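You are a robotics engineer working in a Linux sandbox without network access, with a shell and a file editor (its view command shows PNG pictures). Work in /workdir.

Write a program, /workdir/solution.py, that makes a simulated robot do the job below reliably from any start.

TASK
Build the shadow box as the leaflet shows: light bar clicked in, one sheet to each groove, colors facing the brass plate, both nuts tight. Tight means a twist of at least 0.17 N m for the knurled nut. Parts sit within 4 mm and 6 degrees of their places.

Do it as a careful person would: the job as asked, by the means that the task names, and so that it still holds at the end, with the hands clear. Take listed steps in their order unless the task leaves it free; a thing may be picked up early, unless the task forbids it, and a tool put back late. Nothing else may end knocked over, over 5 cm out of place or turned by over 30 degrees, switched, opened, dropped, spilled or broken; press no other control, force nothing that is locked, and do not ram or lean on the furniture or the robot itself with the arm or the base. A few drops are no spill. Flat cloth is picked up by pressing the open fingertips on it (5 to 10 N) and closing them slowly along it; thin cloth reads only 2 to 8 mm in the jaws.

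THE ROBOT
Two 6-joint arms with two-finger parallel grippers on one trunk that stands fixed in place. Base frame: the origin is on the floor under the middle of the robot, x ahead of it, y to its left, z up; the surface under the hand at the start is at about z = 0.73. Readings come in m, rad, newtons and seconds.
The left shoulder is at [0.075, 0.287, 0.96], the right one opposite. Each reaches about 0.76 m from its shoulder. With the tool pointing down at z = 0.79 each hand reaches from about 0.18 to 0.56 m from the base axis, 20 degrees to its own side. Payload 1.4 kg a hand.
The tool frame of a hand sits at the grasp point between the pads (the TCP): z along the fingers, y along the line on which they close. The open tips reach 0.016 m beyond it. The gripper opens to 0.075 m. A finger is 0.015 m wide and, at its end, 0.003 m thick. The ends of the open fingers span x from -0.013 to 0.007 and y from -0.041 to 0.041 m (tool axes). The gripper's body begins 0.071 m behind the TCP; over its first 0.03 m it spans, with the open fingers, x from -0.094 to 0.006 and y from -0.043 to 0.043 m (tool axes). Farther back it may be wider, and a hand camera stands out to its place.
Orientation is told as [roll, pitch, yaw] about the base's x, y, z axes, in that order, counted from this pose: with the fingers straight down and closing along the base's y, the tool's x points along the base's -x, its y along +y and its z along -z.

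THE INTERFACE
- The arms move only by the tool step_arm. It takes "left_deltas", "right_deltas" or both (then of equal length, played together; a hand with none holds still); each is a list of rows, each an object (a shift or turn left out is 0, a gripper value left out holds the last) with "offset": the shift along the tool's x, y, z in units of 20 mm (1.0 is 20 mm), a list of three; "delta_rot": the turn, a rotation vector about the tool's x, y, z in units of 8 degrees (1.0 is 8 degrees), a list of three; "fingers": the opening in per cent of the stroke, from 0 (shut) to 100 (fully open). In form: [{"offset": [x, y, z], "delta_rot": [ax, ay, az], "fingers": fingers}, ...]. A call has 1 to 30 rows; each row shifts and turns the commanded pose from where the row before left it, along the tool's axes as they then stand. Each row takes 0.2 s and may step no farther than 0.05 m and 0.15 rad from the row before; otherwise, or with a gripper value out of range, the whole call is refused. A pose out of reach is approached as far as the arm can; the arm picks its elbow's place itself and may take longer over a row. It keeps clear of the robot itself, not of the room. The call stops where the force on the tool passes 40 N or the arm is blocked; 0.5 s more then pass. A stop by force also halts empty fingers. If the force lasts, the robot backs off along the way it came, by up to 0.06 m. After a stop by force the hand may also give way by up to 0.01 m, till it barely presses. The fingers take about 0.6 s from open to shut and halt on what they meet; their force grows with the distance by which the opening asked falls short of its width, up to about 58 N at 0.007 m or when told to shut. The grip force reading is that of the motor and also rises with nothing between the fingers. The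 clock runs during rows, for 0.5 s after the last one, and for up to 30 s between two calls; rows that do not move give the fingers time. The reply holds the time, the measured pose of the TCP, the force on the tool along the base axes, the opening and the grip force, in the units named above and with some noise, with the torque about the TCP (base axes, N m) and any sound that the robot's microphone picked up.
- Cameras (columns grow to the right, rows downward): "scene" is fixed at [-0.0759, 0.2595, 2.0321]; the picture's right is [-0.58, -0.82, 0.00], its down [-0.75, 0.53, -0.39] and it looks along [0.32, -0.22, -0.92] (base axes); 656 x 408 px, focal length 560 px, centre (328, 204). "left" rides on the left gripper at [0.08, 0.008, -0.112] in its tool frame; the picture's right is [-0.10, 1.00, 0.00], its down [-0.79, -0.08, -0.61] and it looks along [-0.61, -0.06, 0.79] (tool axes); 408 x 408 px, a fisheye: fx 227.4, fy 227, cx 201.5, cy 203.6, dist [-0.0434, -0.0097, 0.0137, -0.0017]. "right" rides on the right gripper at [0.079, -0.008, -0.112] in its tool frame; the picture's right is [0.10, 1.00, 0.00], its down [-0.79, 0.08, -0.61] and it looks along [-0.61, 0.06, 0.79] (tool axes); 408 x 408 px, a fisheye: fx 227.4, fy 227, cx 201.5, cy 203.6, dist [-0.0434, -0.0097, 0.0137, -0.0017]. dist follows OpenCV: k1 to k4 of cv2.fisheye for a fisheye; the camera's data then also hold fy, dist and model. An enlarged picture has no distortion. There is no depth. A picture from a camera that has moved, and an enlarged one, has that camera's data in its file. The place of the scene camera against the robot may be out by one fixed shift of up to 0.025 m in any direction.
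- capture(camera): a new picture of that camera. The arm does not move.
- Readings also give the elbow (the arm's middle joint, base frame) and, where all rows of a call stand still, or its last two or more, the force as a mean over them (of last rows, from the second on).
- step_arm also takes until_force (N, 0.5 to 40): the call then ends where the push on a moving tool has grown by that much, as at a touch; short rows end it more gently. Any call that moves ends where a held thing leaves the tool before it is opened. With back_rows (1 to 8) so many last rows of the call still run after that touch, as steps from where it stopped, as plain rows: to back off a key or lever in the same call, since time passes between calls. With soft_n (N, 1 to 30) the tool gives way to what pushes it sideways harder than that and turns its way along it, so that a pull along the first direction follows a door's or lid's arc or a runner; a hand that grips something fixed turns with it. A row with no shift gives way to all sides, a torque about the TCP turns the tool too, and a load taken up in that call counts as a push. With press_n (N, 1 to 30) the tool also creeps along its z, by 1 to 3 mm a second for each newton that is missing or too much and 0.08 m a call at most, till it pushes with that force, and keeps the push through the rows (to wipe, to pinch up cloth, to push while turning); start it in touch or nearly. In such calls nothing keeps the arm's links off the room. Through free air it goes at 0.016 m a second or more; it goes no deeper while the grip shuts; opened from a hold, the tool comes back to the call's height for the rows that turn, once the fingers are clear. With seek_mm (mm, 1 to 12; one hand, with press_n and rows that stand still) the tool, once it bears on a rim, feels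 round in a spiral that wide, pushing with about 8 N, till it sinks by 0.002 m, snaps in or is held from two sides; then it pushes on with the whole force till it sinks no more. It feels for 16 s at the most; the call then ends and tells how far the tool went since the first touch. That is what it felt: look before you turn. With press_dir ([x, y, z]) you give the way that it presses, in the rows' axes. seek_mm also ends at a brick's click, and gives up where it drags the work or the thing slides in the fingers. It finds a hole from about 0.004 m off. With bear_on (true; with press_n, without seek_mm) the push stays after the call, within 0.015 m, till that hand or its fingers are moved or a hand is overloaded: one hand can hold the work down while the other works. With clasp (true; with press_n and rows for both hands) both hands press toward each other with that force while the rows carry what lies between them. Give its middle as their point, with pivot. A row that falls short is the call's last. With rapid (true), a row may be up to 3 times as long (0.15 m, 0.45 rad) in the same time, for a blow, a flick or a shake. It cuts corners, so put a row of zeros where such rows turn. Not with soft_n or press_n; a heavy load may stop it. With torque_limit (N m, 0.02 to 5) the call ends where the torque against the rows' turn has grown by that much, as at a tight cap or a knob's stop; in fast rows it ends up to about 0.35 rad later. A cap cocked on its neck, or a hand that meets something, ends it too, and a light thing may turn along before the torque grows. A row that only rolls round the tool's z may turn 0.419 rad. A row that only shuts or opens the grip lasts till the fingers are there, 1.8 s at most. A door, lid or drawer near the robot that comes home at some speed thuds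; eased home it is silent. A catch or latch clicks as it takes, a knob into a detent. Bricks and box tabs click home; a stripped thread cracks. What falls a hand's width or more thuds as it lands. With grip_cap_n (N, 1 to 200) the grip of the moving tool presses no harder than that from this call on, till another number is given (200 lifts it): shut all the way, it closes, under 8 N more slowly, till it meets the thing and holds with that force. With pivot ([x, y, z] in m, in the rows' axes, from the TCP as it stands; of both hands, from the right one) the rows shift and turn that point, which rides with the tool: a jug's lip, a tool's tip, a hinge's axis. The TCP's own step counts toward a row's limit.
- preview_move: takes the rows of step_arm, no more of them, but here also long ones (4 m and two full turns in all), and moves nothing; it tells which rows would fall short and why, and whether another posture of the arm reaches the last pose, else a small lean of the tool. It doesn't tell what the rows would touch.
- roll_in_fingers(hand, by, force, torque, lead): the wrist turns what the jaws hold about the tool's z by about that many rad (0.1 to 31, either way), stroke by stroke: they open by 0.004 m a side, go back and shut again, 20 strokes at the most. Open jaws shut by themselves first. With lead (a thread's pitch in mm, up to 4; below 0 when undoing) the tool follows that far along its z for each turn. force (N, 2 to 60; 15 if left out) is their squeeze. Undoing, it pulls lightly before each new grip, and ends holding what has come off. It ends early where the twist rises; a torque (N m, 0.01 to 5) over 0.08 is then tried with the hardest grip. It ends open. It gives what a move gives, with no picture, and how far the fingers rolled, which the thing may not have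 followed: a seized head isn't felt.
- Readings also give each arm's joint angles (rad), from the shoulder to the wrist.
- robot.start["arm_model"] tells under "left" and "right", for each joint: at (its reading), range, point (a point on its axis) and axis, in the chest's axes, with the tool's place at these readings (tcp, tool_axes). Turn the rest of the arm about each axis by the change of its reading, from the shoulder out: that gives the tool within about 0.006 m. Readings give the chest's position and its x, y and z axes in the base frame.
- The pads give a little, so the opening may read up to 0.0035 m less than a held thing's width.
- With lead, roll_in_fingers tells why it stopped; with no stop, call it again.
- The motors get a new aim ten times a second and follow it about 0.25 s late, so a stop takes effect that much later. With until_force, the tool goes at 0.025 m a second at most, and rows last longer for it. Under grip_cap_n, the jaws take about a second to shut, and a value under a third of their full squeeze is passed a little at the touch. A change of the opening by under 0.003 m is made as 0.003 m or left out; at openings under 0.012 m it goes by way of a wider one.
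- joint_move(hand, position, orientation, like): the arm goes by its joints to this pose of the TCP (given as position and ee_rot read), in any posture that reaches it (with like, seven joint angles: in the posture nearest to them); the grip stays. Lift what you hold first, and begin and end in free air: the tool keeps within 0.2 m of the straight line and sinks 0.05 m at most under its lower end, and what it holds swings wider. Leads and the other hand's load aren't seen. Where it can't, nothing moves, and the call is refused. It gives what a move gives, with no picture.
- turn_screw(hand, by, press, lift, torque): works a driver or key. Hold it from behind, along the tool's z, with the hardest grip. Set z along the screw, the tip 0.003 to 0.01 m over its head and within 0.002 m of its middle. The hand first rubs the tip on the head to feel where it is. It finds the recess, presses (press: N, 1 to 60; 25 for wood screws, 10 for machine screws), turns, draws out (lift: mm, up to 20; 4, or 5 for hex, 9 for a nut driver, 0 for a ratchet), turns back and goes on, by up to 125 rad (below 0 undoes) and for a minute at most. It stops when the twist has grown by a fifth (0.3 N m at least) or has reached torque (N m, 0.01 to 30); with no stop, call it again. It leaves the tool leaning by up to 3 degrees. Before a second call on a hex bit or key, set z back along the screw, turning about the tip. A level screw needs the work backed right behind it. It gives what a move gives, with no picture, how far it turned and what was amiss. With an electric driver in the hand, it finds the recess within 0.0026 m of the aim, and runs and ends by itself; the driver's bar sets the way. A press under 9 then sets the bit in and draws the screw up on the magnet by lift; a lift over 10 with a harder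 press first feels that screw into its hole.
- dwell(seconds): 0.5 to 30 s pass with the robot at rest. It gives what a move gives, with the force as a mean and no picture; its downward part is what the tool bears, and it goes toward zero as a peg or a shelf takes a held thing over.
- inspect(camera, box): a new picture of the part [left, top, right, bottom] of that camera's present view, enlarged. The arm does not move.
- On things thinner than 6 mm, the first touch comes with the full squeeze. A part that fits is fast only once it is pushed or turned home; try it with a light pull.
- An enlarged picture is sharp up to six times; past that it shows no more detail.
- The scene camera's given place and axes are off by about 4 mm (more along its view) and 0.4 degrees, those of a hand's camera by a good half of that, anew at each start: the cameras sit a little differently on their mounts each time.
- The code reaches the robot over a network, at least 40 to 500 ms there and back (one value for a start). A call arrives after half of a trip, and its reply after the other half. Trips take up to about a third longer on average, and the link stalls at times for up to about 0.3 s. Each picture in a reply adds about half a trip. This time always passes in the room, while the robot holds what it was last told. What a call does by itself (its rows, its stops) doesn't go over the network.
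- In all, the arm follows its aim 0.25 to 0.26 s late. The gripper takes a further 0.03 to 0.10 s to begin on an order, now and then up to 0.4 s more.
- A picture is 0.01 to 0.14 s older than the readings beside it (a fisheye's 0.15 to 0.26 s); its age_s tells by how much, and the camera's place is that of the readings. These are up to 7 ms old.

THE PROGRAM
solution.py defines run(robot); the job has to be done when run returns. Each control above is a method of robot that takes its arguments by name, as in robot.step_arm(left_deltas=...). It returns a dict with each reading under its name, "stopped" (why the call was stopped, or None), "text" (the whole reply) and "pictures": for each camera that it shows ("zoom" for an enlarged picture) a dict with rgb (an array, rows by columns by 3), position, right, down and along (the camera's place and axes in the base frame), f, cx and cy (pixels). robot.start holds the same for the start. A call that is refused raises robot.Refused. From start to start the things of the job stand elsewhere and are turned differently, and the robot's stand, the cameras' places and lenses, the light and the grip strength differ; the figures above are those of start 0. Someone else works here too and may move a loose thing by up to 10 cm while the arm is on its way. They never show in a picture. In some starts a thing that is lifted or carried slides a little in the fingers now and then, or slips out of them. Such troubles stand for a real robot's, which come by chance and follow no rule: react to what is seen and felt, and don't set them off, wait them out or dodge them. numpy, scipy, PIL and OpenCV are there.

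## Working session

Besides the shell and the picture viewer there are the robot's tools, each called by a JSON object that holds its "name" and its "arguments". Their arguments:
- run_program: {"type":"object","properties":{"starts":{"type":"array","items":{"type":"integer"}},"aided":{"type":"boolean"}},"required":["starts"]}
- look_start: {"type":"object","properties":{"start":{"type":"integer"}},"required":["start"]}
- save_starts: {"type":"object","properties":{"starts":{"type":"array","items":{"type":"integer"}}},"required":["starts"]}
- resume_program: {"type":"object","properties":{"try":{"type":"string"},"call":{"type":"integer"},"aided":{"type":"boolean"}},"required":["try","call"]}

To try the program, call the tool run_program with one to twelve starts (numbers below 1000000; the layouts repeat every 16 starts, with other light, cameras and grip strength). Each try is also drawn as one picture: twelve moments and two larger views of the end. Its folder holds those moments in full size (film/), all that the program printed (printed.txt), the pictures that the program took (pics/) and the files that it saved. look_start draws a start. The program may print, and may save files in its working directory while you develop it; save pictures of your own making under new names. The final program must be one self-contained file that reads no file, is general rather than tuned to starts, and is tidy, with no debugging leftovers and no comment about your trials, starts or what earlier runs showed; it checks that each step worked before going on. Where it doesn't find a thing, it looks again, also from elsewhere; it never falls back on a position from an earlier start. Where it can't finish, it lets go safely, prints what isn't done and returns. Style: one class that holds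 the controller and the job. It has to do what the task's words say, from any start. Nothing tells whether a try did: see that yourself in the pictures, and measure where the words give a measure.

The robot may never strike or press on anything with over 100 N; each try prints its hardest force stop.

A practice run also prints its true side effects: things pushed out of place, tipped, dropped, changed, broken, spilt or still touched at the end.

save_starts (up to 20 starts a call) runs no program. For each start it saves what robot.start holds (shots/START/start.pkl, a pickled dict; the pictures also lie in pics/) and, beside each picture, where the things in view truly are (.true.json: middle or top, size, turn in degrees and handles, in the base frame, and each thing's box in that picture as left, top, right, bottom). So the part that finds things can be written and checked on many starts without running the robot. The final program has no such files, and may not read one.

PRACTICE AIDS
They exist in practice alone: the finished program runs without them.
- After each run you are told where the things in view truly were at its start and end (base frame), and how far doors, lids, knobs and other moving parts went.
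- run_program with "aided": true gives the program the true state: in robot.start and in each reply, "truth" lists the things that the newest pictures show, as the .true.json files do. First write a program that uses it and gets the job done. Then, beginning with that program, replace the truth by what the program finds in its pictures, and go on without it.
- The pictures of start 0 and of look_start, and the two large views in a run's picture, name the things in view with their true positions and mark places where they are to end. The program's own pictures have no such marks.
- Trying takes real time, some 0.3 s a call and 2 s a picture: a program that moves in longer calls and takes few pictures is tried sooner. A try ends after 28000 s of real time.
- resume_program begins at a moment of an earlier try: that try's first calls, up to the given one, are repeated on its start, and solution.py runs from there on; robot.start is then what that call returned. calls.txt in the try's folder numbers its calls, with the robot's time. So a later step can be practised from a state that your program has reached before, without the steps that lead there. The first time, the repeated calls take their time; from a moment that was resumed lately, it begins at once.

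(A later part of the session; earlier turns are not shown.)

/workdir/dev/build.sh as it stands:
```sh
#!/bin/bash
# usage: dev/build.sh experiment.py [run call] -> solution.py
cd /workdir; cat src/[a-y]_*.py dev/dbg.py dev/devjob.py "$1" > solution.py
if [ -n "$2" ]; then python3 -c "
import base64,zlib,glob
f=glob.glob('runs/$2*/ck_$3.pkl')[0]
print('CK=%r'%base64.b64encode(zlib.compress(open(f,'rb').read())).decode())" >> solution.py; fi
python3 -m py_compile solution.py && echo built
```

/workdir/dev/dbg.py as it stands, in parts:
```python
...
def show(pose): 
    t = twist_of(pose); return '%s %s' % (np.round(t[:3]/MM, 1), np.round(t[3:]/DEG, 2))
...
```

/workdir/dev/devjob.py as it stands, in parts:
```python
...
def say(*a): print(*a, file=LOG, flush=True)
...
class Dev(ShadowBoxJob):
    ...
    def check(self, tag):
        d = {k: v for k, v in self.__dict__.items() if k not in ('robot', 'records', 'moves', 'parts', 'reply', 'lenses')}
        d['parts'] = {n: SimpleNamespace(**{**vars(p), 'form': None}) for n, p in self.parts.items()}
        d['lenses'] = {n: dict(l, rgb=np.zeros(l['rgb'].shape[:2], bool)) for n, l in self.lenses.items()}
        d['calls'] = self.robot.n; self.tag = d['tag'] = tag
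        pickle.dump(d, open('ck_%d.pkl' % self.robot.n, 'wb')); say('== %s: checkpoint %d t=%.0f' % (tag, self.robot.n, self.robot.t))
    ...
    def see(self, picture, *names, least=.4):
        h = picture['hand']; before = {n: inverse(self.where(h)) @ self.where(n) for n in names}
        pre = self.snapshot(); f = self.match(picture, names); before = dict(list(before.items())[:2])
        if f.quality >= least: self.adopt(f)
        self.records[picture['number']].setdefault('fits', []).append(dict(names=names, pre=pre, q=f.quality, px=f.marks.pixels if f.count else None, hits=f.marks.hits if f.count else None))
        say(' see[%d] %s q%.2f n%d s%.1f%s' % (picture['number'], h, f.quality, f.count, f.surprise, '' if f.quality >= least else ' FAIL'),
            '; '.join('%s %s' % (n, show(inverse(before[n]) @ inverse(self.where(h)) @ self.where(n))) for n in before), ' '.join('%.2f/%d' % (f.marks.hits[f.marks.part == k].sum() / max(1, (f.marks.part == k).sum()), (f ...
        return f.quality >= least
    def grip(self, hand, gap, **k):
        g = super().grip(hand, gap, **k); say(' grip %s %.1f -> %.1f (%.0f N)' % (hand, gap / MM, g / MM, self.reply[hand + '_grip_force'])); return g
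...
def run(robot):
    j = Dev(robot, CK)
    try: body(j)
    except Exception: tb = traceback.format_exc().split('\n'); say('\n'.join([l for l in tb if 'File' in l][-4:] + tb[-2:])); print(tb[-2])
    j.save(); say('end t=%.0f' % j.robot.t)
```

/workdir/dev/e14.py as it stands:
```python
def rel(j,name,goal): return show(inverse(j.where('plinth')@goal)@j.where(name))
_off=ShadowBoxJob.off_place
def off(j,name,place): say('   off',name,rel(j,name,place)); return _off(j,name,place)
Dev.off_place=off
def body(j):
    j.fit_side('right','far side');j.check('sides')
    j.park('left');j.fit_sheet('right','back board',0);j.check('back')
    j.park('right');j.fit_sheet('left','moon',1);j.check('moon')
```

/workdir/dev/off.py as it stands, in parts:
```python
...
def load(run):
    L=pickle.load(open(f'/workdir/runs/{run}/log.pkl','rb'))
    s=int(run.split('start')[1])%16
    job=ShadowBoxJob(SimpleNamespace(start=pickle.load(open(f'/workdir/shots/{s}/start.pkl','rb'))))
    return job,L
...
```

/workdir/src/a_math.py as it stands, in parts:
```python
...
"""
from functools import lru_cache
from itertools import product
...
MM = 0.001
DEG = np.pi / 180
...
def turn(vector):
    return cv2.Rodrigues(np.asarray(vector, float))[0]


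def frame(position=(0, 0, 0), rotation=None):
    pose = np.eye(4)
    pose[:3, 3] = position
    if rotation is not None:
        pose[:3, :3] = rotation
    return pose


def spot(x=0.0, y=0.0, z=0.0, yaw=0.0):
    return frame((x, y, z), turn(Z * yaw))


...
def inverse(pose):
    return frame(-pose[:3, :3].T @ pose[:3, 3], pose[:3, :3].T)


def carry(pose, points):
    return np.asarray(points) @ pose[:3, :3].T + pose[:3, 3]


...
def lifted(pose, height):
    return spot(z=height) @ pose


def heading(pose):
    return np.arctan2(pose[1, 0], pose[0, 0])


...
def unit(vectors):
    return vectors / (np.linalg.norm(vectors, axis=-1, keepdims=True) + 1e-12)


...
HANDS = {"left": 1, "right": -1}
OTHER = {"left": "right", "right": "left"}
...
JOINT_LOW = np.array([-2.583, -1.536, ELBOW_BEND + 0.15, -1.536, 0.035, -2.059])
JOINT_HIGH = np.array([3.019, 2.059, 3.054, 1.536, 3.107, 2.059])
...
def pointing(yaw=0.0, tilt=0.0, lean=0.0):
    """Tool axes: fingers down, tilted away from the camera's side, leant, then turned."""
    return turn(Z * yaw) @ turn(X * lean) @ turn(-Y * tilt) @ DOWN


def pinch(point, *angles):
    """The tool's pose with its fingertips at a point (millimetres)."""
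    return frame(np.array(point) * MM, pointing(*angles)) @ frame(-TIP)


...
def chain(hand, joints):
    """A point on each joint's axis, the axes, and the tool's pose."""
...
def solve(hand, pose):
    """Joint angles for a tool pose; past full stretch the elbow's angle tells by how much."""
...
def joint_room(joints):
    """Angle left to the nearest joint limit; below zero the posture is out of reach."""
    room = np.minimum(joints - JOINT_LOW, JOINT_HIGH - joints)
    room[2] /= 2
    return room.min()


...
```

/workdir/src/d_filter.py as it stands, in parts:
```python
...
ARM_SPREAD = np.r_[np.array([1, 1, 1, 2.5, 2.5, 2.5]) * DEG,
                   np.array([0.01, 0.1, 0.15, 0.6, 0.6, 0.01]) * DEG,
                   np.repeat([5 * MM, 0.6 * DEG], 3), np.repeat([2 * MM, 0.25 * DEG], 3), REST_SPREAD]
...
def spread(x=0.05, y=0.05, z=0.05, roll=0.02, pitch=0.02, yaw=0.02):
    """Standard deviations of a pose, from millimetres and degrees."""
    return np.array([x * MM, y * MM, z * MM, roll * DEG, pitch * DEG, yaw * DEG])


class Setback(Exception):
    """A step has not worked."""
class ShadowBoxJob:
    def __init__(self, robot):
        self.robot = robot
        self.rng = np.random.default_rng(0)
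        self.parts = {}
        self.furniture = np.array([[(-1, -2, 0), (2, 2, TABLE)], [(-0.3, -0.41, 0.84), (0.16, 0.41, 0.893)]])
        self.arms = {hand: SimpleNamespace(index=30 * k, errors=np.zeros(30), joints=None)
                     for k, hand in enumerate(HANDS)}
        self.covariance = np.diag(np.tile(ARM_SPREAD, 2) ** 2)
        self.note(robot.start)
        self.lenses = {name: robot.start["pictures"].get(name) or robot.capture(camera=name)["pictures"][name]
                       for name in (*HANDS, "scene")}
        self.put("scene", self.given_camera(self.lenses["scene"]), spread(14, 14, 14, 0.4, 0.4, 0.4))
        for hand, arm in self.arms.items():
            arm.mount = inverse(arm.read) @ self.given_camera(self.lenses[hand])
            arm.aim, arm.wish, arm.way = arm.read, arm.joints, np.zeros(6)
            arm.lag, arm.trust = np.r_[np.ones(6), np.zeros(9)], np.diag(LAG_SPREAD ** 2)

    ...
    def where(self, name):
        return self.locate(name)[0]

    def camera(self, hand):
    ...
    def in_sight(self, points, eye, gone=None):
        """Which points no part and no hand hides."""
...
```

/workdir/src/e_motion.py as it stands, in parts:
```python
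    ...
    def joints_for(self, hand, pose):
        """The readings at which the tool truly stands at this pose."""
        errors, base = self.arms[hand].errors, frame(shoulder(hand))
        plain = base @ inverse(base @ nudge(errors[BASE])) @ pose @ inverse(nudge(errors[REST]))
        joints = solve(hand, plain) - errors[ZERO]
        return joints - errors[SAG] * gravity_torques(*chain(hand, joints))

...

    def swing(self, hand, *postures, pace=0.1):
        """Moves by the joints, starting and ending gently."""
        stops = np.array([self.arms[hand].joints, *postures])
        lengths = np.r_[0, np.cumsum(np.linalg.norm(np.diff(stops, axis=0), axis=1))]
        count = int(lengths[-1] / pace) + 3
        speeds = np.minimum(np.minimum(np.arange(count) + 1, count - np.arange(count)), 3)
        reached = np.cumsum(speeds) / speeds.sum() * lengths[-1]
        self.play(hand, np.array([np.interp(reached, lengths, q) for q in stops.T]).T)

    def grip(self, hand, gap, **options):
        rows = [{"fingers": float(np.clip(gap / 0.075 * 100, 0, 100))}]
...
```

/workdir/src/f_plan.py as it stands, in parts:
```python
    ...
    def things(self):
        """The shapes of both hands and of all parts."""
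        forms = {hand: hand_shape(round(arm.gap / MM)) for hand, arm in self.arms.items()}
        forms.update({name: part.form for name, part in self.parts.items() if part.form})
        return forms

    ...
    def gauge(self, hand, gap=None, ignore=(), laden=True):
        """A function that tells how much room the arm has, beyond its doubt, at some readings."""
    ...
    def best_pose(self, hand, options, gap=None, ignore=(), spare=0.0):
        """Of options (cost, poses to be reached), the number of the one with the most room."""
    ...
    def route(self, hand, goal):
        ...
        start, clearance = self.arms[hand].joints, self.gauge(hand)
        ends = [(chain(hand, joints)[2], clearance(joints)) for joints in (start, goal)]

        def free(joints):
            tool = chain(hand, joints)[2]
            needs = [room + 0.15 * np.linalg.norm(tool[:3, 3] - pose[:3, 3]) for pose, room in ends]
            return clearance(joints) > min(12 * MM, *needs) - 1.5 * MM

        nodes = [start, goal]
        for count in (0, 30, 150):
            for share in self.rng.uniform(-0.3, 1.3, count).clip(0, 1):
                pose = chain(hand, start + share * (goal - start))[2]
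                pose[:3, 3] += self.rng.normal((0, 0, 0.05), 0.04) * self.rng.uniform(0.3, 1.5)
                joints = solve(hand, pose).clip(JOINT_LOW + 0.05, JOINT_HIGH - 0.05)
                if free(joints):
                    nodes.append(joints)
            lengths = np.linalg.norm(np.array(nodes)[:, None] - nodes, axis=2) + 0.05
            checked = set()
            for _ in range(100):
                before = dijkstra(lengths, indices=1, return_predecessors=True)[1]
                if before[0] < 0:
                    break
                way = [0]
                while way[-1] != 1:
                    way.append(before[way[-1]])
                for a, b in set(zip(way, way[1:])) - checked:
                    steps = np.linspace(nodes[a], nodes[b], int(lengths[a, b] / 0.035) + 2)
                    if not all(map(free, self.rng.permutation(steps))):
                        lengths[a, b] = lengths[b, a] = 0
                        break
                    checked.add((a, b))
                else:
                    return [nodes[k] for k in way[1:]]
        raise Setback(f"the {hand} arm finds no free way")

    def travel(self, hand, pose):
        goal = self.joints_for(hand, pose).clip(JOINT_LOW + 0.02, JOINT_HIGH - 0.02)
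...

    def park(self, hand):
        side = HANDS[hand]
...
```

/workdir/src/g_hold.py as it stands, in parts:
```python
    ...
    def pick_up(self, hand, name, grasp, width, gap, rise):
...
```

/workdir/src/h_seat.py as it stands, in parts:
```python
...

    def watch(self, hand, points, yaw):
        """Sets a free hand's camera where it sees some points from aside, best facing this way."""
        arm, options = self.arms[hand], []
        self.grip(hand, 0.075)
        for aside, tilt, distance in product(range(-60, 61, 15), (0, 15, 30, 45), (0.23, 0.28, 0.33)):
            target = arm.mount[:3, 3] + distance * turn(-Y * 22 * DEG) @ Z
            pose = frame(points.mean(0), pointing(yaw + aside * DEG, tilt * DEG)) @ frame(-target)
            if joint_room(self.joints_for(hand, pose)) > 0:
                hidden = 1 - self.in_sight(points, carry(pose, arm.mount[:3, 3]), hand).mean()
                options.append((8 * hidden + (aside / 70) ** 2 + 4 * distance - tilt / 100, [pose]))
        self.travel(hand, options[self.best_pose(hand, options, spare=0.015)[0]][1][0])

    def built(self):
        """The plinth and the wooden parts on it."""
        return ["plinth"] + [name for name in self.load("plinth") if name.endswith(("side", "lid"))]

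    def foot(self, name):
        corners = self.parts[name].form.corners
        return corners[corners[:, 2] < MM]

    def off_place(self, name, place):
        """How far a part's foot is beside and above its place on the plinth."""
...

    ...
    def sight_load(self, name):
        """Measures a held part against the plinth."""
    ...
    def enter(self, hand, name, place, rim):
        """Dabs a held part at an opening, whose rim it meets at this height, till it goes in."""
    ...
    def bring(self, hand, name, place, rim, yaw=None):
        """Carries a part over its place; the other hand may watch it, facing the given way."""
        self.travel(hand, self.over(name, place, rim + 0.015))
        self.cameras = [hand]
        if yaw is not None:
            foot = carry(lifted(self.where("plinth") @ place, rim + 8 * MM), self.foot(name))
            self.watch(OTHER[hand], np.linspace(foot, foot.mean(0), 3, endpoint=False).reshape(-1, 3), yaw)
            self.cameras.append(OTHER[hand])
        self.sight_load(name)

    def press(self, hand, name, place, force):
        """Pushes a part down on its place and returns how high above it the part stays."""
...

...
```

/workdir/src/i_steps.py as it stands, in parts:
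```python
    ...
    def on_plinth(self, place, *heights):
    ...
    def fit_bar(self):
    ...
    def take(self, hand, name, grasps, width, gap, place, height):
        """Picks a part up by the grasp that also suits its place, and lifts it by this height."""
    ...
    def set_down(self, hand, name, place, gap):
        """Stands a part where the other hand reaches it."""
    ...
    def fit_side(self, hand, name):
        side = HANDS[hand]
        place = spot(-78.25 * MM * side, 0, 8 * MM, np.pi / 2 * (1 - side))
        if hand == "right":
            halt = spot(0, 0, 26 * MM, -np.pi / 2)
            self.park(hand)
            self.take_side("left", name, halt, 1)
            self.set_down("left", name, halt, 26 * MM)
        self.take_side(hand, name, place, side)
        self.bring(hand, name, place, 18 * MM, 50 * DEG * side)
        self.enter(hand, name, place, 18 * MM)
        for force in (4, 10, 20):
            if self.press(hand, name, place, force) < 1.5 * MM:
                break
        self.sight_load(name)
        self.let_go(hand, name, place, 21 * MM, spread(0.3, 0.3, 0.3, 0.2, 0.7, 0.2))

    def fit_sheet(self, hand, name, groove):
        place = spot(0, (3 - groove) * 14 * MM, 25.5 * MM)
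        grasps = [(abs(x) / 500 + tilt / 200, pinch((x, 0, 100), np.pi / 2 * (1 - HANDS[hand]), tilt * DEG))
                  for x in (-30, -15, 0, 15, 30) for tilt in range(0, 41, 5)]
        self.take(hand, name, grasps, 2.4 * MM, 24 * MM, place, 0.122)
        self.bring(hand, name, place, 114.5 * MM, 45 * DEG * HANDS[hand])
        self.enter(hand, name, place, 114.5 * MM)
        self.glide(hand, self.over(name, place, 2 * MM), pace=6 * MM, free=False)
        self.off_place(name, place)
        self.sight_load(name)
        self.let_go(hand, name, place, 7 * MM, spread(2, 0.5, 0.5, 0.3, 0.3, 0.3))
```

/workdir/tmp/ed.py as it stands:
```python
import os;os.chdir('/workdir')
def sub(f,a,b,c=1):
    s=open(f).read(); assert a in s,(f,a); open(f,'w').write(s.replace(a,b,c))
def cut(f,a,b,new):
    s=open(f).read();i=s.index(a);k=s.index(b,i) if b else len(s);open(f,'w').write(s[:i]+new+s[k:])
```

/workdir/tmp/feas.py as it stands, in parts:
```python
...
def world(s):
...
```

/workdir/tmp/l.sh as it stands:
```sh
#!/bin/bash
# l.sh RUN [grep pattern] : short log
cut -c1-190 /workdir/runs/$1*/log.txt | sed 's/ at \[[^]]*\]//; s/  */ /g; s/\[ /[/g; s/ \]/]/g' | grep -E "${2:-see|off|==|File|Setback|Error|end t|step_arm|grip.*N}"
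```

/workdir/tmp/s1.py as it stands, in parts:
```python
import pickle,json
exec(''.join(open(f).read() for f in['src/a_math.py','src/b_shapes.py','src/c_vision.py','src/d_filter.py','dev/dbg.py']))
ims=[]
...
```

View /workdir/tmp/m.png

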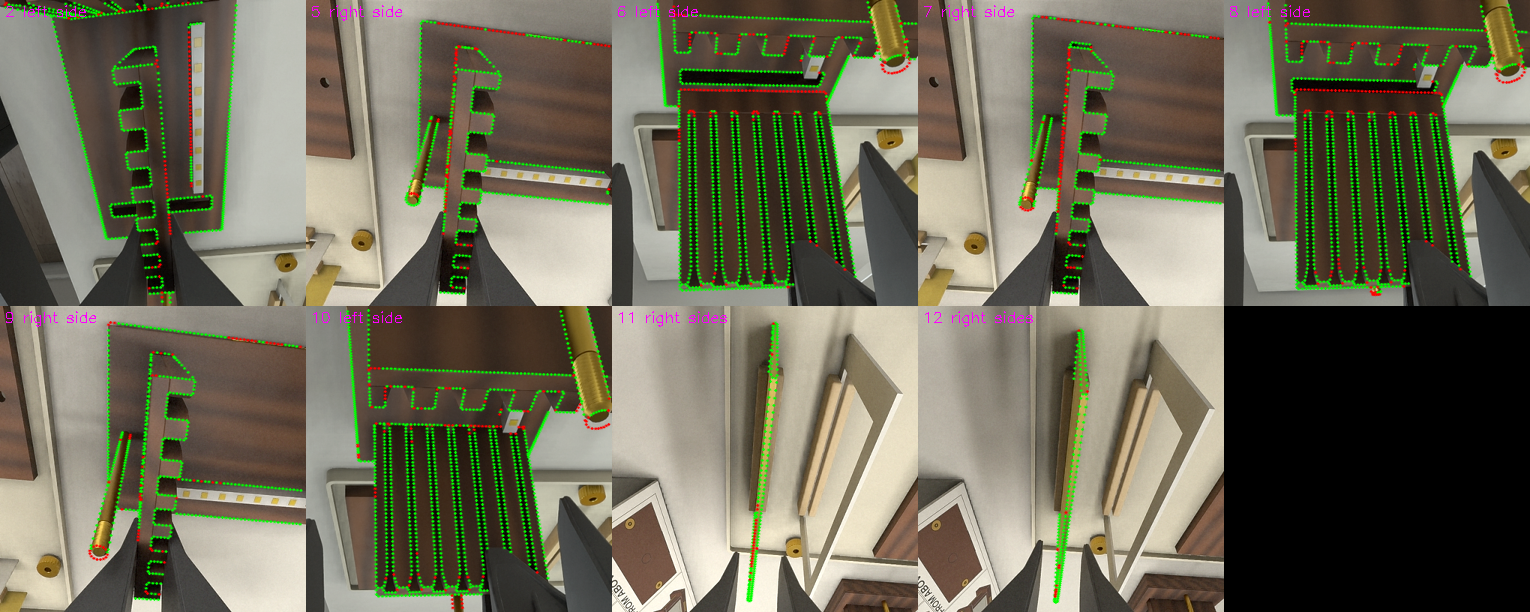

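```bash
cd /workdir; python3 - <<'E'
import json
for s in range(16):
    th={}
    for c in ['scene','left','right']:
        for t in json.load(open(f'shots/{s}/pics/000_{c}.true.json'))['things']: th[t['name']]=t
    l=th.get('shadow box leaflet');p=th['paper-cut tray']['centre'];w=th['woodwork tray']['centre']
    print(s,(round(l['centre'][0]-(p[0]+w[0])/2,3),round(l['centre'][1]-(p[1]+w[1])/2,3),l['size'],l['yaw'],l['tilt'],l['foot_top_z']) if l else None,[n for n in th if not any(k in n for k in('shadow','paper','side','nut','bar','tray','pane','board'))])
E
cat >> src/i_steps.py <<'E'

    def fit_lid(self):
        name, place = "lid", spot(z=140 * MM)
        grasps = [(abs(yaw - 180) / 300 + tilt / 30, pinch((0, 0, 21), yaw * DEG, tilt * DEG))
                  for yaw in range(90, 181, 15) for tilt in (0, 10)]
        self.take("right", name, grasps, 22 * MM, 36 * MM, place, 0.05)
        self.bring("right", name, place, 27 * MM, -45 * DEG)
        self.enter("right", name, place, 27 * MM)
        self.press("right", name, place, 3)
        self.sight_load(name)
        self.let_go("right", name, place, 34 * MM, spread(0.5, 0.5, 0.3, 0.2, 0.2, 0.3))

    def take_nut(self, hand, name, target, yaws):
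        """Picks a nut up; returns its pose over the target with the hand turned one of the given ways."""
        here = self.where(name)
        plans = [(pinch((0, 0, 3), first * DEG - heading(here)), spot(*target, (last - first) * DEG + heading(here) - heading(self.where("plinth"))), k)
                 for first in range(-90, 91, 15) for k, last in enumerate(yaws)]
        options = [(0.1 * k, [here @ grasp, lifted(here, 0.035) @ grasp] + [p @ grasp for p in self.on_plinth(place, 0, 0.03)])
                   for grasp, place, k in plans]
        grasp, place, _ = plans[self.best_pose(hand, options, 32 * MM, ignore=[name])[0]]
        self.pick_up(hand, name, grasp, 22.4 * MM, 32 * MM, 0.04)
        return place

    def fit_nut(self, hand, name):
        side = HANDS[hand]
        if hand == "left":
            self.park(hand)
            self.set_down("right", name, self.take_nut("right", name, (0, -40 * MM, 152 * MM), (60, 45, 75, 90)), 32 * MM)
        place = self.take_nut(hand, name, (-99 * MM * side, 0, 152 * MM), -side * np.array([45, 30, 60]))
        self.bring(hand, name, place, 15 * MM)
        self.nut_place = place
E
cat > tmp/dry.py <<'E'
import sys;sys.path.insert(0,'tmp')
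from feas import *
import traceback
W=dict(plinth=.0225,bar=.0086,side=.014,lid=.022,nut=.0224,tray=.0038)
class Dry(ShadowBoxJob):
    def play(self,hand,path,free=True,push=None):
        a=self.arms[hand];room=min(map(joint_room,path[1:] or path)) if isinstance(path,list) else min(map(joint_room,path))
        if room<.02: self.out.append('!room %s %s %.0f j%d'%(self.stage,hand,room/DEG,1+np.argmin(np.min([np.minimum(q-JOINT_LOW,JOINT_HIGH-q) for q in path],0))))
        self.rows+=len(path);self.calls+=1
        a.joints=a.wish=np.clip(path[-1],JOINT_LOW,JOINT_HIGH);self.reply=dict(text='heard: snap')
    def grip(self,hand,gap,**k):
        self.calls+=1
        self.arms[hand].gap=gap if gap else W.get(self.target.split()[-1],.0024)-.001
        return self.arms[hand].gap
    def close_in(self,hand,name,grasp,gap):
        self.target=name;super().close_in(hand,name,grasp,gap)
        c=self.gauge(hand,ignore=[name])(self.arms[hand].joints)
        if c<.001:self.out.append('!tight %s %.1f'%(name,c/MM))
    def let_go(self,hand,name,place,gap,*a):
        c=self.gauge(hand,gap,laden=False)(self.arms[hand].joints)
        if c<.000:self.out.append('!tight release %s %.1f'%(name,c/MM))
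        super().let_go(hand,name,place,gap,*a)
    def look(self,*a,**k): self.pics+=1;return True
    def watch(self,hand,points,yaw):
        t=time.time();r=super().watch(hand,points,yaw);p=self.where(hand);e=self.camera(hand)[0][:3,3]
        d=points.mean(0)-e
        if V:self.out.append('watch %s az%.0f el%.0f d%.2f seen%.2f cl%.0f %.1fs'%(self.stage,np.arctan2(d[1],d[0])/DEG,np.arcsin(-unit(d)[2])/DEG,np.linalg.norm(d),self.in_sight(points,e,hand).mean(),self.gauge(hand)(self.arms[hand].joints)/MM,time.time()-t))
        return r
V='-v' in sys.argv
def make(s):
    j=world(s%16);j.__class__=Dry;j.out=[];j.rows=j.calls=j.pics=0;j.stage=''
    if s>=16:
        r=np.random.default_rng(s)
        for a in j.arms.values():a.errors[:18]=r.normal(size=18)*ARM_SPREAD[:18]*.8
    x=(j.where('paper tray')[0,3]+j.where('wood tray')[0,3])/2;y=(j.where('paper tray')[1,3]+j.where('wood tray')[1,3])/2
    j.furniture=np.vstack([j.furniture,[[(x+.235,y-.3,0),(x+.5,y+.3,1.0)]]])
    return j
if __name__=='__main__':
  exec(open('tmp/steps.py').read())
  for s in [int(a) for a in sys.argv[1:] if a[0]!='-']:
    j=make(s);t=time.time()
    for j.stage,f in steps(j):
        try:f()
        except Setback as e:
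            j.out.append('FAIL %s: %s @%s'%(j.stage,e,[l.name for l in traceback.extract_tb(e.__traceback__)][2:-1]));break
    print(s,'rows',j.rows,'calls',j.calls,'pics',j.pics,'%.0fs'%(time.time()-t),*j.out,sep='\n   ' if V else ' ',flush=True)
E
cat > tmp/steps.py <<'E'
def steps(j):
    yield 'plinth',j.face_plinth
    yield 'bar',lambda:(j.park('left'),j.fit_bar(),j.park('right'))
    yield 'near',lambda:j.fit_side('left','near side')
    yield 'far',lambda:j.fit_side('right','far side')
    for k,n in enumerate(['back board','moon','fir','squirrel','cat','rabbit','front pane']):
        h='right' if ' ' in n else 'left'
        yield n,lambda:(j.park(OTHER[h]),j.fit_sheet(h,n,k))
    yield 'lid',lambda:(j.park('left'),j.fit_lid())
    yield 'nut1',lambda:(j.park('left'),j.fit_nut('right','first nut'),j.let_go('right','first nut',j.nut_place,.03,spread()))
    yield 'nut2',lambda:j.fit_nut('left','second nut')
E
python3 tmp/dry.py -v 14
```

```text
0 None []
1 None []
2 None []
3 None []
4 None []
5 None []
6 None []
7 None []
8 None []
9 None []
10 None []
11 None []
12 None []
13 None []
14 None []
15 None []
14
   rows
   1136
   calls
   142
   pics
   53
   34s
   watch near az95 el23 d0.33 seen0.83 cl24 1.9s
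   watch far az-80 el38 d0.33 seen0.67 cl12 0.9s
   watch back board az-45 el23 d0.33 seen1.00 cl23 0.8s
   watch moon az45 el23 d0.33 seen1.00 cl23 1.2s
   watch fir az45 el23 d0.33 seen1.00 cl23 2.7s
   FAIL squirrel: the right arm finds no free way @['fit_sheet', 'bring', 'watch', 'watch', 'travel']
```

```bash
cd /workdir; cat > tmp/dbr.py <<'E'
import sys;sys.path.insert(0,'tmp')
from dry import *
exec(open('tmp/steps.py').read())
j=make(int(sys.argv[1]));R=Dry.route
def route(self,hand,goal):
    try: return R(self,hand,goal)
    except Setback:
        s=self.arms[hand].joints;cl=self.gauge(hand)
        print(self.stage,hand,'start',s,'goal',goal,chain(hand,goal)[2][:3,3],'other',self.where(OTHER[hand])[:3,3])
        for q in np.linspace(s,goal,12):
            print(chain(hand,q)[2][:3,3],round(cl(q)/MM),[n for n in self.things() if self.gauge(hand,ignore=[n])(q)>cl(q)+1e-5])
        raise
Dry.route=route
for j.stage,f in steps(j): f()
E
python3 tmp/dbr.py 14 2>&1 | head -14
```

```text
squirrel right start [-0.75 -0.23  1.85  1.35  1.56 -0.05] goal [ 1.6  -0.5   2.28  0.92  2.24  0.92] [ 0.13 -0.08  0.98] other [0.28 0.   1.  ]
[ 0.21 -0.44  1.02] 30 []
[ 0.23 -0.41  1.02] 30 []
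[ 0.25 -0.38  1.01] 30 []
[ 0.26 -0.34  1.01] 30 []
[ 0.27 -0.3   1.  ] 30 []
[ 0.27 -0.27  1.  ] 30 []
[ 0.26 -0.23  0.99] 30 []
[ 0.25 -0.19  0.99] -6 ['left']
[ 0.23 -0.16  0.99] -38 ['left']
[ 0.2  -0.12  0.99] -19 ['left']
[ 0.17 -0.1   0.99] 8 ['left']
[ 0.13 -0.08  0.98] 27 ['left']
Traceback (most recent call last):
```

```bash
cd /workdir; python3 - <<'E'
exec(open('/workdir/tmp/ed.py').read())
cut('src/h_seat.py','    def watch(','    def built(','''    def watch(self, hand, points, yaw):
        """Sets a free hand's camera where it sees some points from aside; tells if it got there."""
        arm, options = self.arms[hand], []
        self.grip(hand, 0.075)
        for aside, tilt, distance in product(range(-45, 46, 15), (0, 15, 30, 45), (0.23, 0.28, 0.33)):
            target = arm.mount[:3, 3] + distance * turn(-Y * 22 * DEG) @ Z
            pose = frame(points.mean(0), pointing(yaw + aside * DEG, tilt * DEG)) @ frame(-target)
            if joint_room(self.joints_for(hand, pose)) > 0:
                hidden = 1 - self.in_sight(points, carry(pose, arm.mount[:3, 3]), hand).mean()
                options.append((5 * hidden + (aside / 60) ** 2 + 4 * distance - tilt / 100, [pose]))
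        for _ in range(min(4, len(options))):
            number, cost = self.best_pose(hand, options, spare=0.015)
            with suppress(Setback):
                if cost < 7:
                    self.travel(hand, options.pop(number)[1][0])
                    return True
        return False

''')
sub('src/a_math.py',"from functools","from contextlib import suppress\nfrom functools")
sub('src/h_seat.py',"""            self.watch(OTHER[hand], np.linspace(foot, foot.mean(0), 3, endpoint=False).reshape(-1, 3), yaw)
            self.cameras.append(OTHER[hand])
""","""            if self.watch(OTHER[hand], np.linspace(foot, foot.mean(0), 3, endpoint=False).reshape(-1, 3), yaw):
                self.cameras.append(OTHER[hand])
""")
sub('src/d_filter.py',"[(-0.3, -0.41, 0.84), (0.16, 0.41, 0.893)]])","[(-0.3, -0.41, 0.84), (0.16, 0.41, 0.893)],\n                                   [(-0.3, -0.2, 0), (0.02, 0.2, 2)]])")
sub('src/i_steps.py',"45 * DEG * HANDS[hand])","65 * DEG * HANDS[hand])")
sub('src/i_steps.py',"50 * DEG * side)","60 * DEG * side)")
sub('src/i_steps.py',"27 * MM, -45 * DEG)","27 * MM, -60 * DEG)")
sub('tmp/dry.py',"sep='\\n   ' if V else ' '","sep=' | '")
sub('dev/devjob.py',"say('\\n'.join([l for l in tb if 'File' in l][-4:] + tb[-2:])); print(tb[-2])","say(' '.join([l.split()[-1] for l in tb if 'File' in l] + tb[-2:])); print(tb[-2]); j.check('fail')")
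sub('dev/devjob.py',"        return f.quality >= least\n","        if self.aims and f.quality >= least: say('      rel', show(inverse(self.where('plinth') @ self.aims[1]) @ self.where(self.aims[0])))\n        return f.quality >= least\n    aims = None\n    def bring(self, hand, name, place, *a): self.aims = name, place; super().bring(hand, name, place, *a)\n    def let_go(self, *a, **k): self.aims = None; super().let_go(*a, **k)\n    def off_place(self, name, place): say('   off', name, show(inverse(self.where('plinth') @ place) @ self.where(name))); return super().off_place(name, place)\n")
open('dev/e14.py','w').write('''def body(j):
    for k,n in enumerate(['back board','moon','fir','squirrel','cat','rabbit','front pane']):
        h='right' if ' ' in n else 'left'
        j.park(OTHER[h]);j.fit_sheet(h,n,k);j.check(n)
    j.park('left');j.fit_lid();j.check('lid')
    j.park('left');j.fit_nut('right','first nut');j.check('nut')
''')
E
python3 tmp/dry.py -v 14; dev/build.sh dev/e14.py 020 150
```

```text
14 | rows | 383 | calls | 53 | pics | 18 | 12s | watch near az90 el23 d0.33 seen1.00 cl24 1.0s | FAIL far: the left arm finds no free way @['fit_side', 'set_down', 'bring', 'travel']
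built
```

```bash
cd /workdir; python3 tmp/dbr.py 14 2>&1 | head -13
```

```text
far left start [0.24 0.75 1.07 1.32 1.57 0.26] goal [ 1.03  0.64  1.31  1.19  1.57 -0.54] [ 0.28 -0.02  0.9 ] other [ 0.21 -0.44  1.02]
[0.45 0.19 0.91] 29 ['paper tray']
[0.44 0.17 0.91] 28 ['paper tray']
[0.43 0.14 0.91] 30 []
[0.42 0.12 0.91] 30 []
[0.41 0.1  0.91] 26 ['plinth']
[0.39 0.08 0.9 ] 18 ['plinth']
[0.38 0.06 0.9 ] 6 ['near side']
[0.36 0.04 0.9 ] -9 ['near side']
[0.34 0.02 0.9 ] -10 ['near side']
[0.32 0.01 0.9 ] -12 ['near side']
[ 0.3  -0.01  0.9 ] -3 ['light bar']
[ 0.28 -0.02  0.9 ] 9 ['plinth']
```

```bash
cd /workdir; python3 - <<'E'
exec(open('/workdir/tmp/ed.py').read())
cut('src/e_motion.py','    def swing(','    def grip(','''    def swing(self, hand, *postures, pace=0.1):
        """Moves by the joints, starting and ending each leg gently."""
        path = [self.arms[hand].joints]
        for goal in postures:
            count = int(np.linalg.norm(goal - path[-1]) / pace) + 3
            speeds = np.minimum(np.minimum(np.arange(count) + 1, count - np.arange(count)), 3)
            path += list(path[-1] + np.outer(np.cumsum(speeds) / speeds.sum(), goal - path[-1]))
        self.play(hand, path[1:])

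''')
cut('src/f_plan.py','        nodes = [start, goal]','            lengths = np','''        nodes, checked = [start, goal], {}
        for count in (0, 20, 60, 200):
            for share in self.rng.uniform(-0.4, 1.4, count).clip(0, 1):
                pose = chain(hand, start + share * (goal - start))[2]
                pose[:3, 3] += Z * self.rng.uniform(0, 0.16) + self.rng.normal(size=3) * self.rng.uniform(0, 0.08)
                joints = solve(hand, pose).clip(JOINT_LOW + 0.05, JOINT_HIGH - 0.05)
                if free(joints):
                    nodes.append(joints)
''')
cut('src/f_plan.py','            checked = set()','        raise Setback(f"the {hand} arm finds','''            for _ in range(3 * count + 1):
                for (a, b), passable in checked.items():
                    lengths[a, b] *= passable
                before = dijkstra(lengths, indices=1, return_predecessors=True)[1]
                if before[0] < 0:
                    break
                way = [0]
                while way[-1] != 1:
                    way.append(before[way[-1]])
                for a, b in zip(way, way[1:]):
                    if (a, b) not in checked:
                        steps = np.linspace(nodes[a], nodes[b], int(lengths[a, b] / 0.035) + 2)
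                        checked[a, b] = checked[b, a] = all(map(free, self.rng.permutation(steps)))
                    if not checked[a, b]:
                        break
                else:
                    return [nodes[k] for k in way[1:]]
''')
E
python3 tmp/dry.py -v 14; dev/build.sh dev/e14.py 020 150
```

```text
14 | rows | 2006 | calls | 255 | pics | 97 | 34s | watch near az90 el23 d0.33 seen1.00 cl24 0.9s | watch far az-72 el36 d0.60 seen0.75 cl28 1.9s | watch back board az-65 el23 d0.33 seen1.00 cl30 0.5s | watch moon az65 el23 d0.33 seen1.00 cl30 0.5s | watch fir az80 el23 d0.33 seen1.00 cl30 0.5s | watch squirrel az65 el23 d0.33 seen1.00 cl24 0.5s | watch cat az65 el23 d0.33 seen1.00 cl30 0.5s | watch rabbit az65 el23 d0.33 seen1.00 cl24 0.8s | watch front pane az-65 el23 d0.33 seen1.00 cl24 0.9s | watch lid az-60 el23 d0.33 seen0.25 cl28 0.5s | !tight release second nut -2.3
built
```

{"name": "resume_program", "arguments": {"try": "020_start14", "call": 150, "aided": true}}

```text
start 14: the program ran to its end; ended at 754 s after 223 calls; force stops 0; side effects: shadow nut0 is still touched; picture: runs/021_start14/film.png
truly, at the start (base frame, m): shadow box plinth middle [0.379, -0.006, 0.813], turned 175.0 degrees; grooved side middle [0.284, 0.189, 0.801], turned -89.0 degrees; grooved side middle [0.434, 0.192, 0.801], turned -89.0 degrees; rabbit paper-cut middle [0.359, 0.323, 0.791], turned -89.0 degrees; cat paper-cut middle [0.483, 0.326, 0.791], turned -89.0 degrees; squirrel paper-cut middle [0.235, 0.32, 0.791], turned -89.0 degrees; fir paper-cut middle [0.421, 0.324, 0.791], turned -89.0 degrees; moon paper-cut middle [0.296, 0.322, 0.791], turned -89.0 degrees; front pane middle [0.433, -0.289, 0.791],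 turned -90.0 degrees; back board middle [0.483, -0.289, 0.791], turned -90.0 degrees; shadow box lid middle [0.271, -0.289, 0.753], turned -90.0 degrees; light bar middle [0.378, -0.289, 0.744], turned -90.0 degrees; knurled nut middle [0.43, -0.178, 0.742], turned 145.0 degrees; knurled nut middle [0.378, -0.39, 0.742], turned 90.0 degrees; woodwork tray middle [0.354, -0.289, 0.742], turned -90.0 degrees; paper-cut tray middle [0.357, 0.285, 0.742], turned -89.0 degrees
truly, at the end (base frame, m): shadow box plinth middle [0.286, -0.002, 0.813], turned -90.0 degrees; grooved side middle [0.286, 0.076, 0.805], turned -90.0 degrees; grooved side middle [0.286, -0.08, 0.805], turned 90.0 degrees; rabbit paper-cut middle [0.258, -0.003, 0.813], turned -90.0 degrees; cat paper-cut middle [0.272, -0.002, 0.813], turned -90.0 degrees; squirrel paper-cut middle [0.286, -0.002, 0.813], turned -90.0 degrees; fir paper-cut middle [0.3, -0.004, 0.813], turned -90.0 degrees; moon paper-cut middle [0.314, -0.004, 0.813], turned -90.0 degrees; front pane middle [0.244, -0.002, 0.813], turned -90.0 degrees; back board middle [0.328, -0.002, 0.813], turned -90.0 degrees; shadow box lid middle [0.286, -0.002, 0.889], turned -90.0 degrees; light bar middle [0.321, -0.002, 0.762], turned -90.0 degrees; knurled nut middle [0.286, -0.102, 0.918], turned 116.0 degrees; knurled nut middle [0.378, -0.39, 0.742], turned 90.0 degrees; woodwork tray middle [0.354, -0.289, 0.742], turned -90.0 degrees; paper-cut tray middle [0.357, 0.285, 0.742], turned -89.0 degrees
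```

```bash
cd /workdir; tmp/l.sh 021 "see|off|==|rel|step_arm|grip.* 0.0" | sed -E 's/ (back board|moon|fir|squirrel|cat|rabbit|front pane|lid|first nut) \[[^;]*; plinth \[[^]]*\] \[[^]]*\]//' | awk '/rel/{printf "%s\n",$0;p=0;next} {if(p)printf "\n"; printf "%s",$0;p=1}' | cut -c1-150
```

```text
 see[0] right q0.82 n188 s0.9 back board [2.1 -0.9 -0.3] [-1.35 0.03 -0.01] 
 see[1] right q0.92 n183 s0.5 back board [0.2 -0.1 -0.] [-0.04 -0.03 -0.04] 
 grip right 0.0 -> 1.3 (54 N)
 see[2] right q0.83 n726 s1.5 0.81/143 0.91/149 0.85/269 0.75/165 rel [0.2 -2.1 130.8] [-0.03 0.39 -0.12]
 see[3] left q0.89 n980 s2.4 0.97/242 0.50/65 0.85/127 0.91/546 rel [-0.1 -2.3 129.8] [0.02 0.3 -0.09]
 see[4] right q0.83 n741 s2.1 0.74/143 0.92/152 0.87/275 0.75/171 rel [-0.5 -1. 122.6] [-0.13 -0.14 -0.14]
 see[5] left q0.87 n1012 s4.1 0.92/241 0.52/70 0.83/155 0.91/546 rel [-0.3 -1. 122.9] [-0.12 -0. -0.13]
 off back board [-0.1 -0.7 121.5] [-0.02 0. 0.13]
 off back board [-0.4 -0.2 108.3] [-0.12 -0.12 0.05]
 off back board [-1. -0.3 1.7] [0.18 -0.02 0.21]
 see[6] right q0.86 n727 s1.3 0.88/72 0.90/205 0.88/278 0.78/172 rel [0.4 -0.1 1.6] [0.22 -0.14 0.02]
 see[7] left q0.78 n1151 s1.8 0.81/48 0.59/303 0.82/277 0.87/523 rel [0.5 -0.1 1.6] [0.24 -0.17 0.04]
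== back board: checkpoint 176 t=340
 see[8] left q0.83 n189 s0.7 moon [-0.6 -0.5 0.] [-1.26 -0.01 0.45] 
 see[9] left q0.83 n184 s0.5 moon [-0.1 0.4 0.] [0.03 -0.03 0.11] 
 grip left 0.0 -> 1.3 (54 N)
 see[10] left q0.81 n727 s0.8 0.89/138 0.89/180 0.74/164 0.76/245 rel [-1.5 0.6 129.] [-0.03 0.1 0.09]
 see[11] right q0.85 n989 s2.1 0.82/236 0.57/65 0.89/545 0.87/143 rel [-1.2 0.6 129.1] [-0.06 0.06 0.14]
 see[12] left q0.82 n749 s1.5 0.90/139 0.92/177 0.74/171 0.75/262 rel [-1. 0.3 122.5] [-0.03 -0.06 0.13]
 see[13] right q0.86 n1020 s1.9 0.82/237 0.59/70 0.91/552 0.86/161 rel [-0.7 0.3 122.2] [-0.03 -0.04 0.16]
 off moon [0.2 -0.1 116.5] [-0.03 -0.04 0.05]
 off moon [0.4 -0.1 109.] [0.18 -0.1 -0.11]
 off moon [1.7 0.3 2.8] [0.23 -0.03 0.03]
 see[14] left q0.83 n734 s2.8 0.89/79 0.90/216 0.78/209 0.80/230 rel [2.5 0.9 3.] [0.76 -0.14 0.09]
 see[15] right q0.78 n1085 s2.1 0.92/48 0.60/315 0.86/449 0.83/273 rel [2.1 0.9 3.6] [0.76 -0.01 0.06]
== moon: checkpoint 202 t=393
 see[16] left q0.81 n154 s1.0 fir [-0.4 -0.7 -0.1] [-1.88 0. 0.49] 
 see[17] left q0.72 n187 s1.5 fir [-1.5 -0.4 -0.2] [-0.09 -0.14 -0.14] 
 grip left 0.0 -> 1.3 (54 N)
 see[18] left q0.79 n644 s1.0 0.81/138 0.89/107 0.78/162 0.74/237 rel [-1.8 -1.9 126.6] [-0.7 -0.01 0.2]
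 see[19] right q0.88 n908 s1.4 0.89/250 0.63/71 0.91/443 0.88/144 rel [-2.2 -1.9 127.] [-0.7 0.3 0.14]
 see[20] left q0.79 n664 s1.1 0.83/139 0.90/105 0.78/172 0.73/248 rel [0.2 -0.4 123.1] [-0.24 0.12 -0.01]
 see[21] right q0.88 n886 s2.6 0.90/222 0.62/80 0.92/430 0.87/154 rel [0.3 -0.4 123.] [-0.23 0.12 -0.01]
 off fir [0.6 0.7 119.3] [0.03 -0.17 0.08]
 off fir [1.3 0.8 110.8] [0.13 -0.4 -0.01]
 off fir [2. 0.7 3.1] [0.43 -0.45 0.22]
 see[22] left q0.72 n657 s0.8 0.74/74 0.68/131 0.71/263 0.77/189 rel [2.7 0.2 3.1] [0.34 -0.54 0.15]
 see[23] right q0.82 n1118 s1.7 0.96/92 0.68/296 0.86/479 0.86/251 rel [2.2 0.1 3.4] [0.28 -0.38 0.15]
== fir: checkpoint 228 t=446 see[24] left q0.70 n224 s1.8 squirrel [-0.4 -3.1 -0.1] [-3.45 -0.01 0.55] 
 see[25] left q0.62 n183 s0.9 squirrel [0.5 0.6 0.1] [0.03 -0.04 -0.28] 
 grip left 0.0 -> 1.3 (54 N)
 see[26] left q0.76 n601 s1.2 0.77/129 0.87/101 0.80/147 0.68/224 rel [2. 0.3 129.4] [-0.22 -0.69 0.16]
 see[27] right q0.83 n900 s1.6 0.83/242 0.59/82 0.88/424 0.85/152 rel [2.1 0.3 129.8] [-0.23 -0.68 0.24]
 see[28] left q0.73 n621 s0.7 0.76/129 0.71/110 0.76/157 0.70/225 rel [0. -1.2 121.3] [-0.31 -0.16 0.04]
 see[29] right q0.83 n933 s2.1 0.84/236 0.61/103 0.87/436 0.85/158 rel [-0.1 -1.2 121.1] [-0.29 -0.07 0.07]
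 off squirrel [0.2 -0.7 119.3] [-0.18 -0.07 -0.02]
 off squirrel [-1.1 -0.4 107.7] [-0. 0.21 -0.1]
 off squirrel [0.2 0.7 1.4] [0.17 0.04 0.11]
 see[30] left q0.81 n616 s2.1 0.94/83 0.86/102 0.80/315 0.71/116 rel [0.8 -0.9 1.9] [-0.23 -0.09 0.13]
 see[31] right q0.75 n981 s1.2 0.89/50 0.62/330 0.87/337 0.73/264 rel [0.2 -0.8 2.1] [-0.22 0.17 0.11]
== squirrel: checkpoint 255 t=506
 see[32] left q0.87 n152 s1.2 cat [-1.9 -1.1 -0.1] [-2.24 -0.03 0.33] 
 see[33] left q0.73 n185 s0.5 cat [-0.1 -0.5 -0.] [-0.06 -0.03 0.08] 
 grip left 0.0 -> 1.3 (54 N)
 see[34] left q0.73 n540 s1.1 0.75/129 0.84/64 0.81/145 0.62/202 rel [0.4 -0.4 129.8] [-0.45 -0.19 0.34]
 see[35] right q0.83 n784 s1.4 0.83/242 0.59/59 0.87/349 0.83/134 rel [0.6 -0.4 130.1] [-0.5 -0.2 0.44]
 see[36] left q0.73 n553 s0.5 0.73/129 0.80/69 0.80/148 0.65/207 rel [-0.2 -0.6 121.4] [-0.1 0. 0.12]
 see[37] right q0.80 n815 s1.2 0.79/236 0.57/91 0.86/354 0.81/134 rel [-0.3 -0.6 121.5] [-0.09 0.08 0.14]
 off cat [-0.6 -0.5 118.5] [-0.1 0.08 0.08]
 off cat [-0.7 -0.6 107.2] [0. -0.04 -0.08]
 off cat [0.6 0.1 1.4] [0.3 -0.34 -0.21]
 see[38] left q0.76 n557 s1.8 0.86/81 0.92/93 0.73/284 0.60/99 rel [0.8 -0.5 1.9] [-0.05 -0.47 -0.1]
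 see[39] right q0.74 n890 s2.1 0.89/63 0.64/327 0.87/256 0.70/244 rel [0.1 -0.4 1.9] [0.03 -0.17 -0.16]
== cat: checkpoint 281 t=561
 see[40] left q0.69 n225 s1.5 rabbit [-1.5 -1.7 -0.1] [-2.78 0. 0.31] 
 see[41] left q0.66 n182 s0.9 rabbit [0.4 0. 0.] [0.05 -0.03 0.33] 
 grip left 0.0 -> 1.3 (54 N)
 see[42] left q0.73 n522 s1.1 0.78/126 0.85/67 0.79/146 0.60/183 rel [-0.1 -0.1 128.4] [0.06 -0.21 -0.03]
 see[43] right q0.82 n687 s1.4 0.85/240 0.59/62 0.84/271 0.82/114 rel [0. -0.1 129.] [0.03 -0.14 0.07]
 see[44] left q0.72 n527 s0.9 0.80/129 0.82/65 0.80/144 0.57/189 rel [-0.4 -0.1 120.] [-0.01 -0.01 0.04]
 see[45] right q0.80 n712 s1.1 0.84/234 0.64/93 0.82/269 0.78/116 rel [-0.6 -0.1 120.2] [0.01 0.07 0.06]
 off rabbit [-0.5 0.1 119.6] [0.01 0.07 0.06]
 off rabbit [-0.5 -0.6 109.2] [-0.05 0.07 0.05]
 off rabbit [1.2 -0.4 2.5] [0.13 -0.21 -0.06]
 see[46] left q0.77 n498 s0.9 0.89/83 0.91/82 0.75/237 0.59/96 rel [1.2 -0.6 2.7] [-0.05 -0.28 0.01]
 see[47] right q0.71 n765 s1.8 0.89/77 0.63/310 0.83/185 0.66/193 rel [0.8 -0.5 2.5] [0.02 -0.08 -0.03]
== rabbit: checkpoint 307 t=615
 see[48] right q0.80 n224 s1.0 front pane [1.1 -1.8 0.1] [-1.84 -0.01 -0.1] 
 see[49] right q0.77 n197 s1.2 front pane [1.2 0.3 0.2] [0.1 0.02 0.05] 
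 grip right 0.0 -> 1.3 (55 N)
 #320 step_arm: left hand out of reach, approached as far as the arm can: row 28 (row 28: the arm would meet the robot's body; short by 0.004 m and 0.
 see[50] right q0.72 n473 s1.8 0.78/129 0.74/32 0.64/178 0.76/134 rel [1.6 -3.1 126.5] [-0.27 -0.46 0.13]
 see[51] left q0.82 n553 s2.0 0.83/239 0.66/30 0.80/101 0.85/183 rel [1.4 -3.1 125.2] [-0.26 -0.54 0.12]
 see[52] right q0.73 n476 s0.8 0.77/131 0.75/34 0.66/176 0.79/135 rel [-0.2 -1. 121.4] [-0.16 -0.03 -0.02]
 see[53] left q0.80 n585 s1.5 0.84/239 0.64/56 0.79/107 0.82/183 rel [-0.2 -1.1 121.4] [-0.13 -0.01 -0.03]
 off front pane [0.4 -0.8 118.] [-0.13 -0.06 -0.03]
 off front pane [0.1 -0.6 108.3] [-0.12 -0.18 -0.1]
 off front pane [-1.3 -1.7 1.9] [0.12 0.19 0.08]
 see[54] right q0.78 n451 s1.7 0.97/79 0.93/75 0.57/103 0.76/194 rel [0.4 -0.7 2.2] [0.01 0.09 -0.03]
 see[55] left q0.74 n643 s1.2 0.94/85 0.72/277 0.62/173 0.79/108 rel [0.2 -0.7 2.3] [0.03 0.14 -0.03]
== front pane: checkpoint 333 t=672
 see[56] right q0.84 n243 s0.8 lid [1.6 0.3 -0.5] [0.02 -0.08 -0.35] 
 see[57] right q0.84 n243 s0.8 lid [0.2 0.3 -0.3] [0.02 -0.03 0.02] 
 grip right 0.0 -> 22.7 (54 N)
 see[58] right q0.73 n234 s1.5 0.73/234 0.00/0 0.00/0 0.00/0 rel [-1.9 -2.2 40.] [-0.46 -0.07 0.32]
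 see[59] left q0.69 n664 s2.1 0.74/266 0.67/137 0.56/169 0.80/92 rel [-3.6 -1.7 40.] [-0.45 0.09 0.51]
 see[60] right q0.68 n233 s0.2 0.68/233 0.00/0 0.00/0 0.00/0 rel [0.1 0.2 35.2] [0.32 0.03 -0.4]
 see[61] left q0.63 n641 s3.7 0.57/265 0.66/139 0.59/150 0.81/87 rel [-0.1 -1. 34.7] [0.11 -0.08 -0.38]
 off lid [0.7 -0.6 28.1] [-0.13 -0.09 -0.15]
 off lid [-0.1 0. 21.4] [-0.13 -0.09 -0.15]
 off lid [-0.6 -0.5 -0.4] [-0.12 -0.04 -0.03]
 see[62] right q0.67 n249 s0.6 0.69/227 0.42/22 0.00/0 0.00/0 rel [-0.2 -0.1 -0.4] [-0.07 0.04 0.05]
 see[63] left q0.66 n629 s2.8 0.76/261 0.56/229 0.45/79 0.86/60 rel [-0.1 -0.4 0.2] [0.03 0.07 0.13]
== lid: checkpoint 361 t=728
 see[64] right q0.72 n229 s1.0 first nut [-3.1 1.3 -0.1] [0.01 0.02 -1.01] 
 see[65] right q0.78 n237 s0.4 first nut [0.2 -0.1 -0.1] [0.03 0.03 -0.44] 
 grip right 0.0 -> 21.4 (54 N)
 see[66] right q0.74 n455 s1.8 0.77/72 0.70/153 0.00/0 0.56/8 0.77/222 rel [-0.8 0.7 29.4] [1.04 0.53 -0.6]
== nut: checkpoint 373 t=753
```

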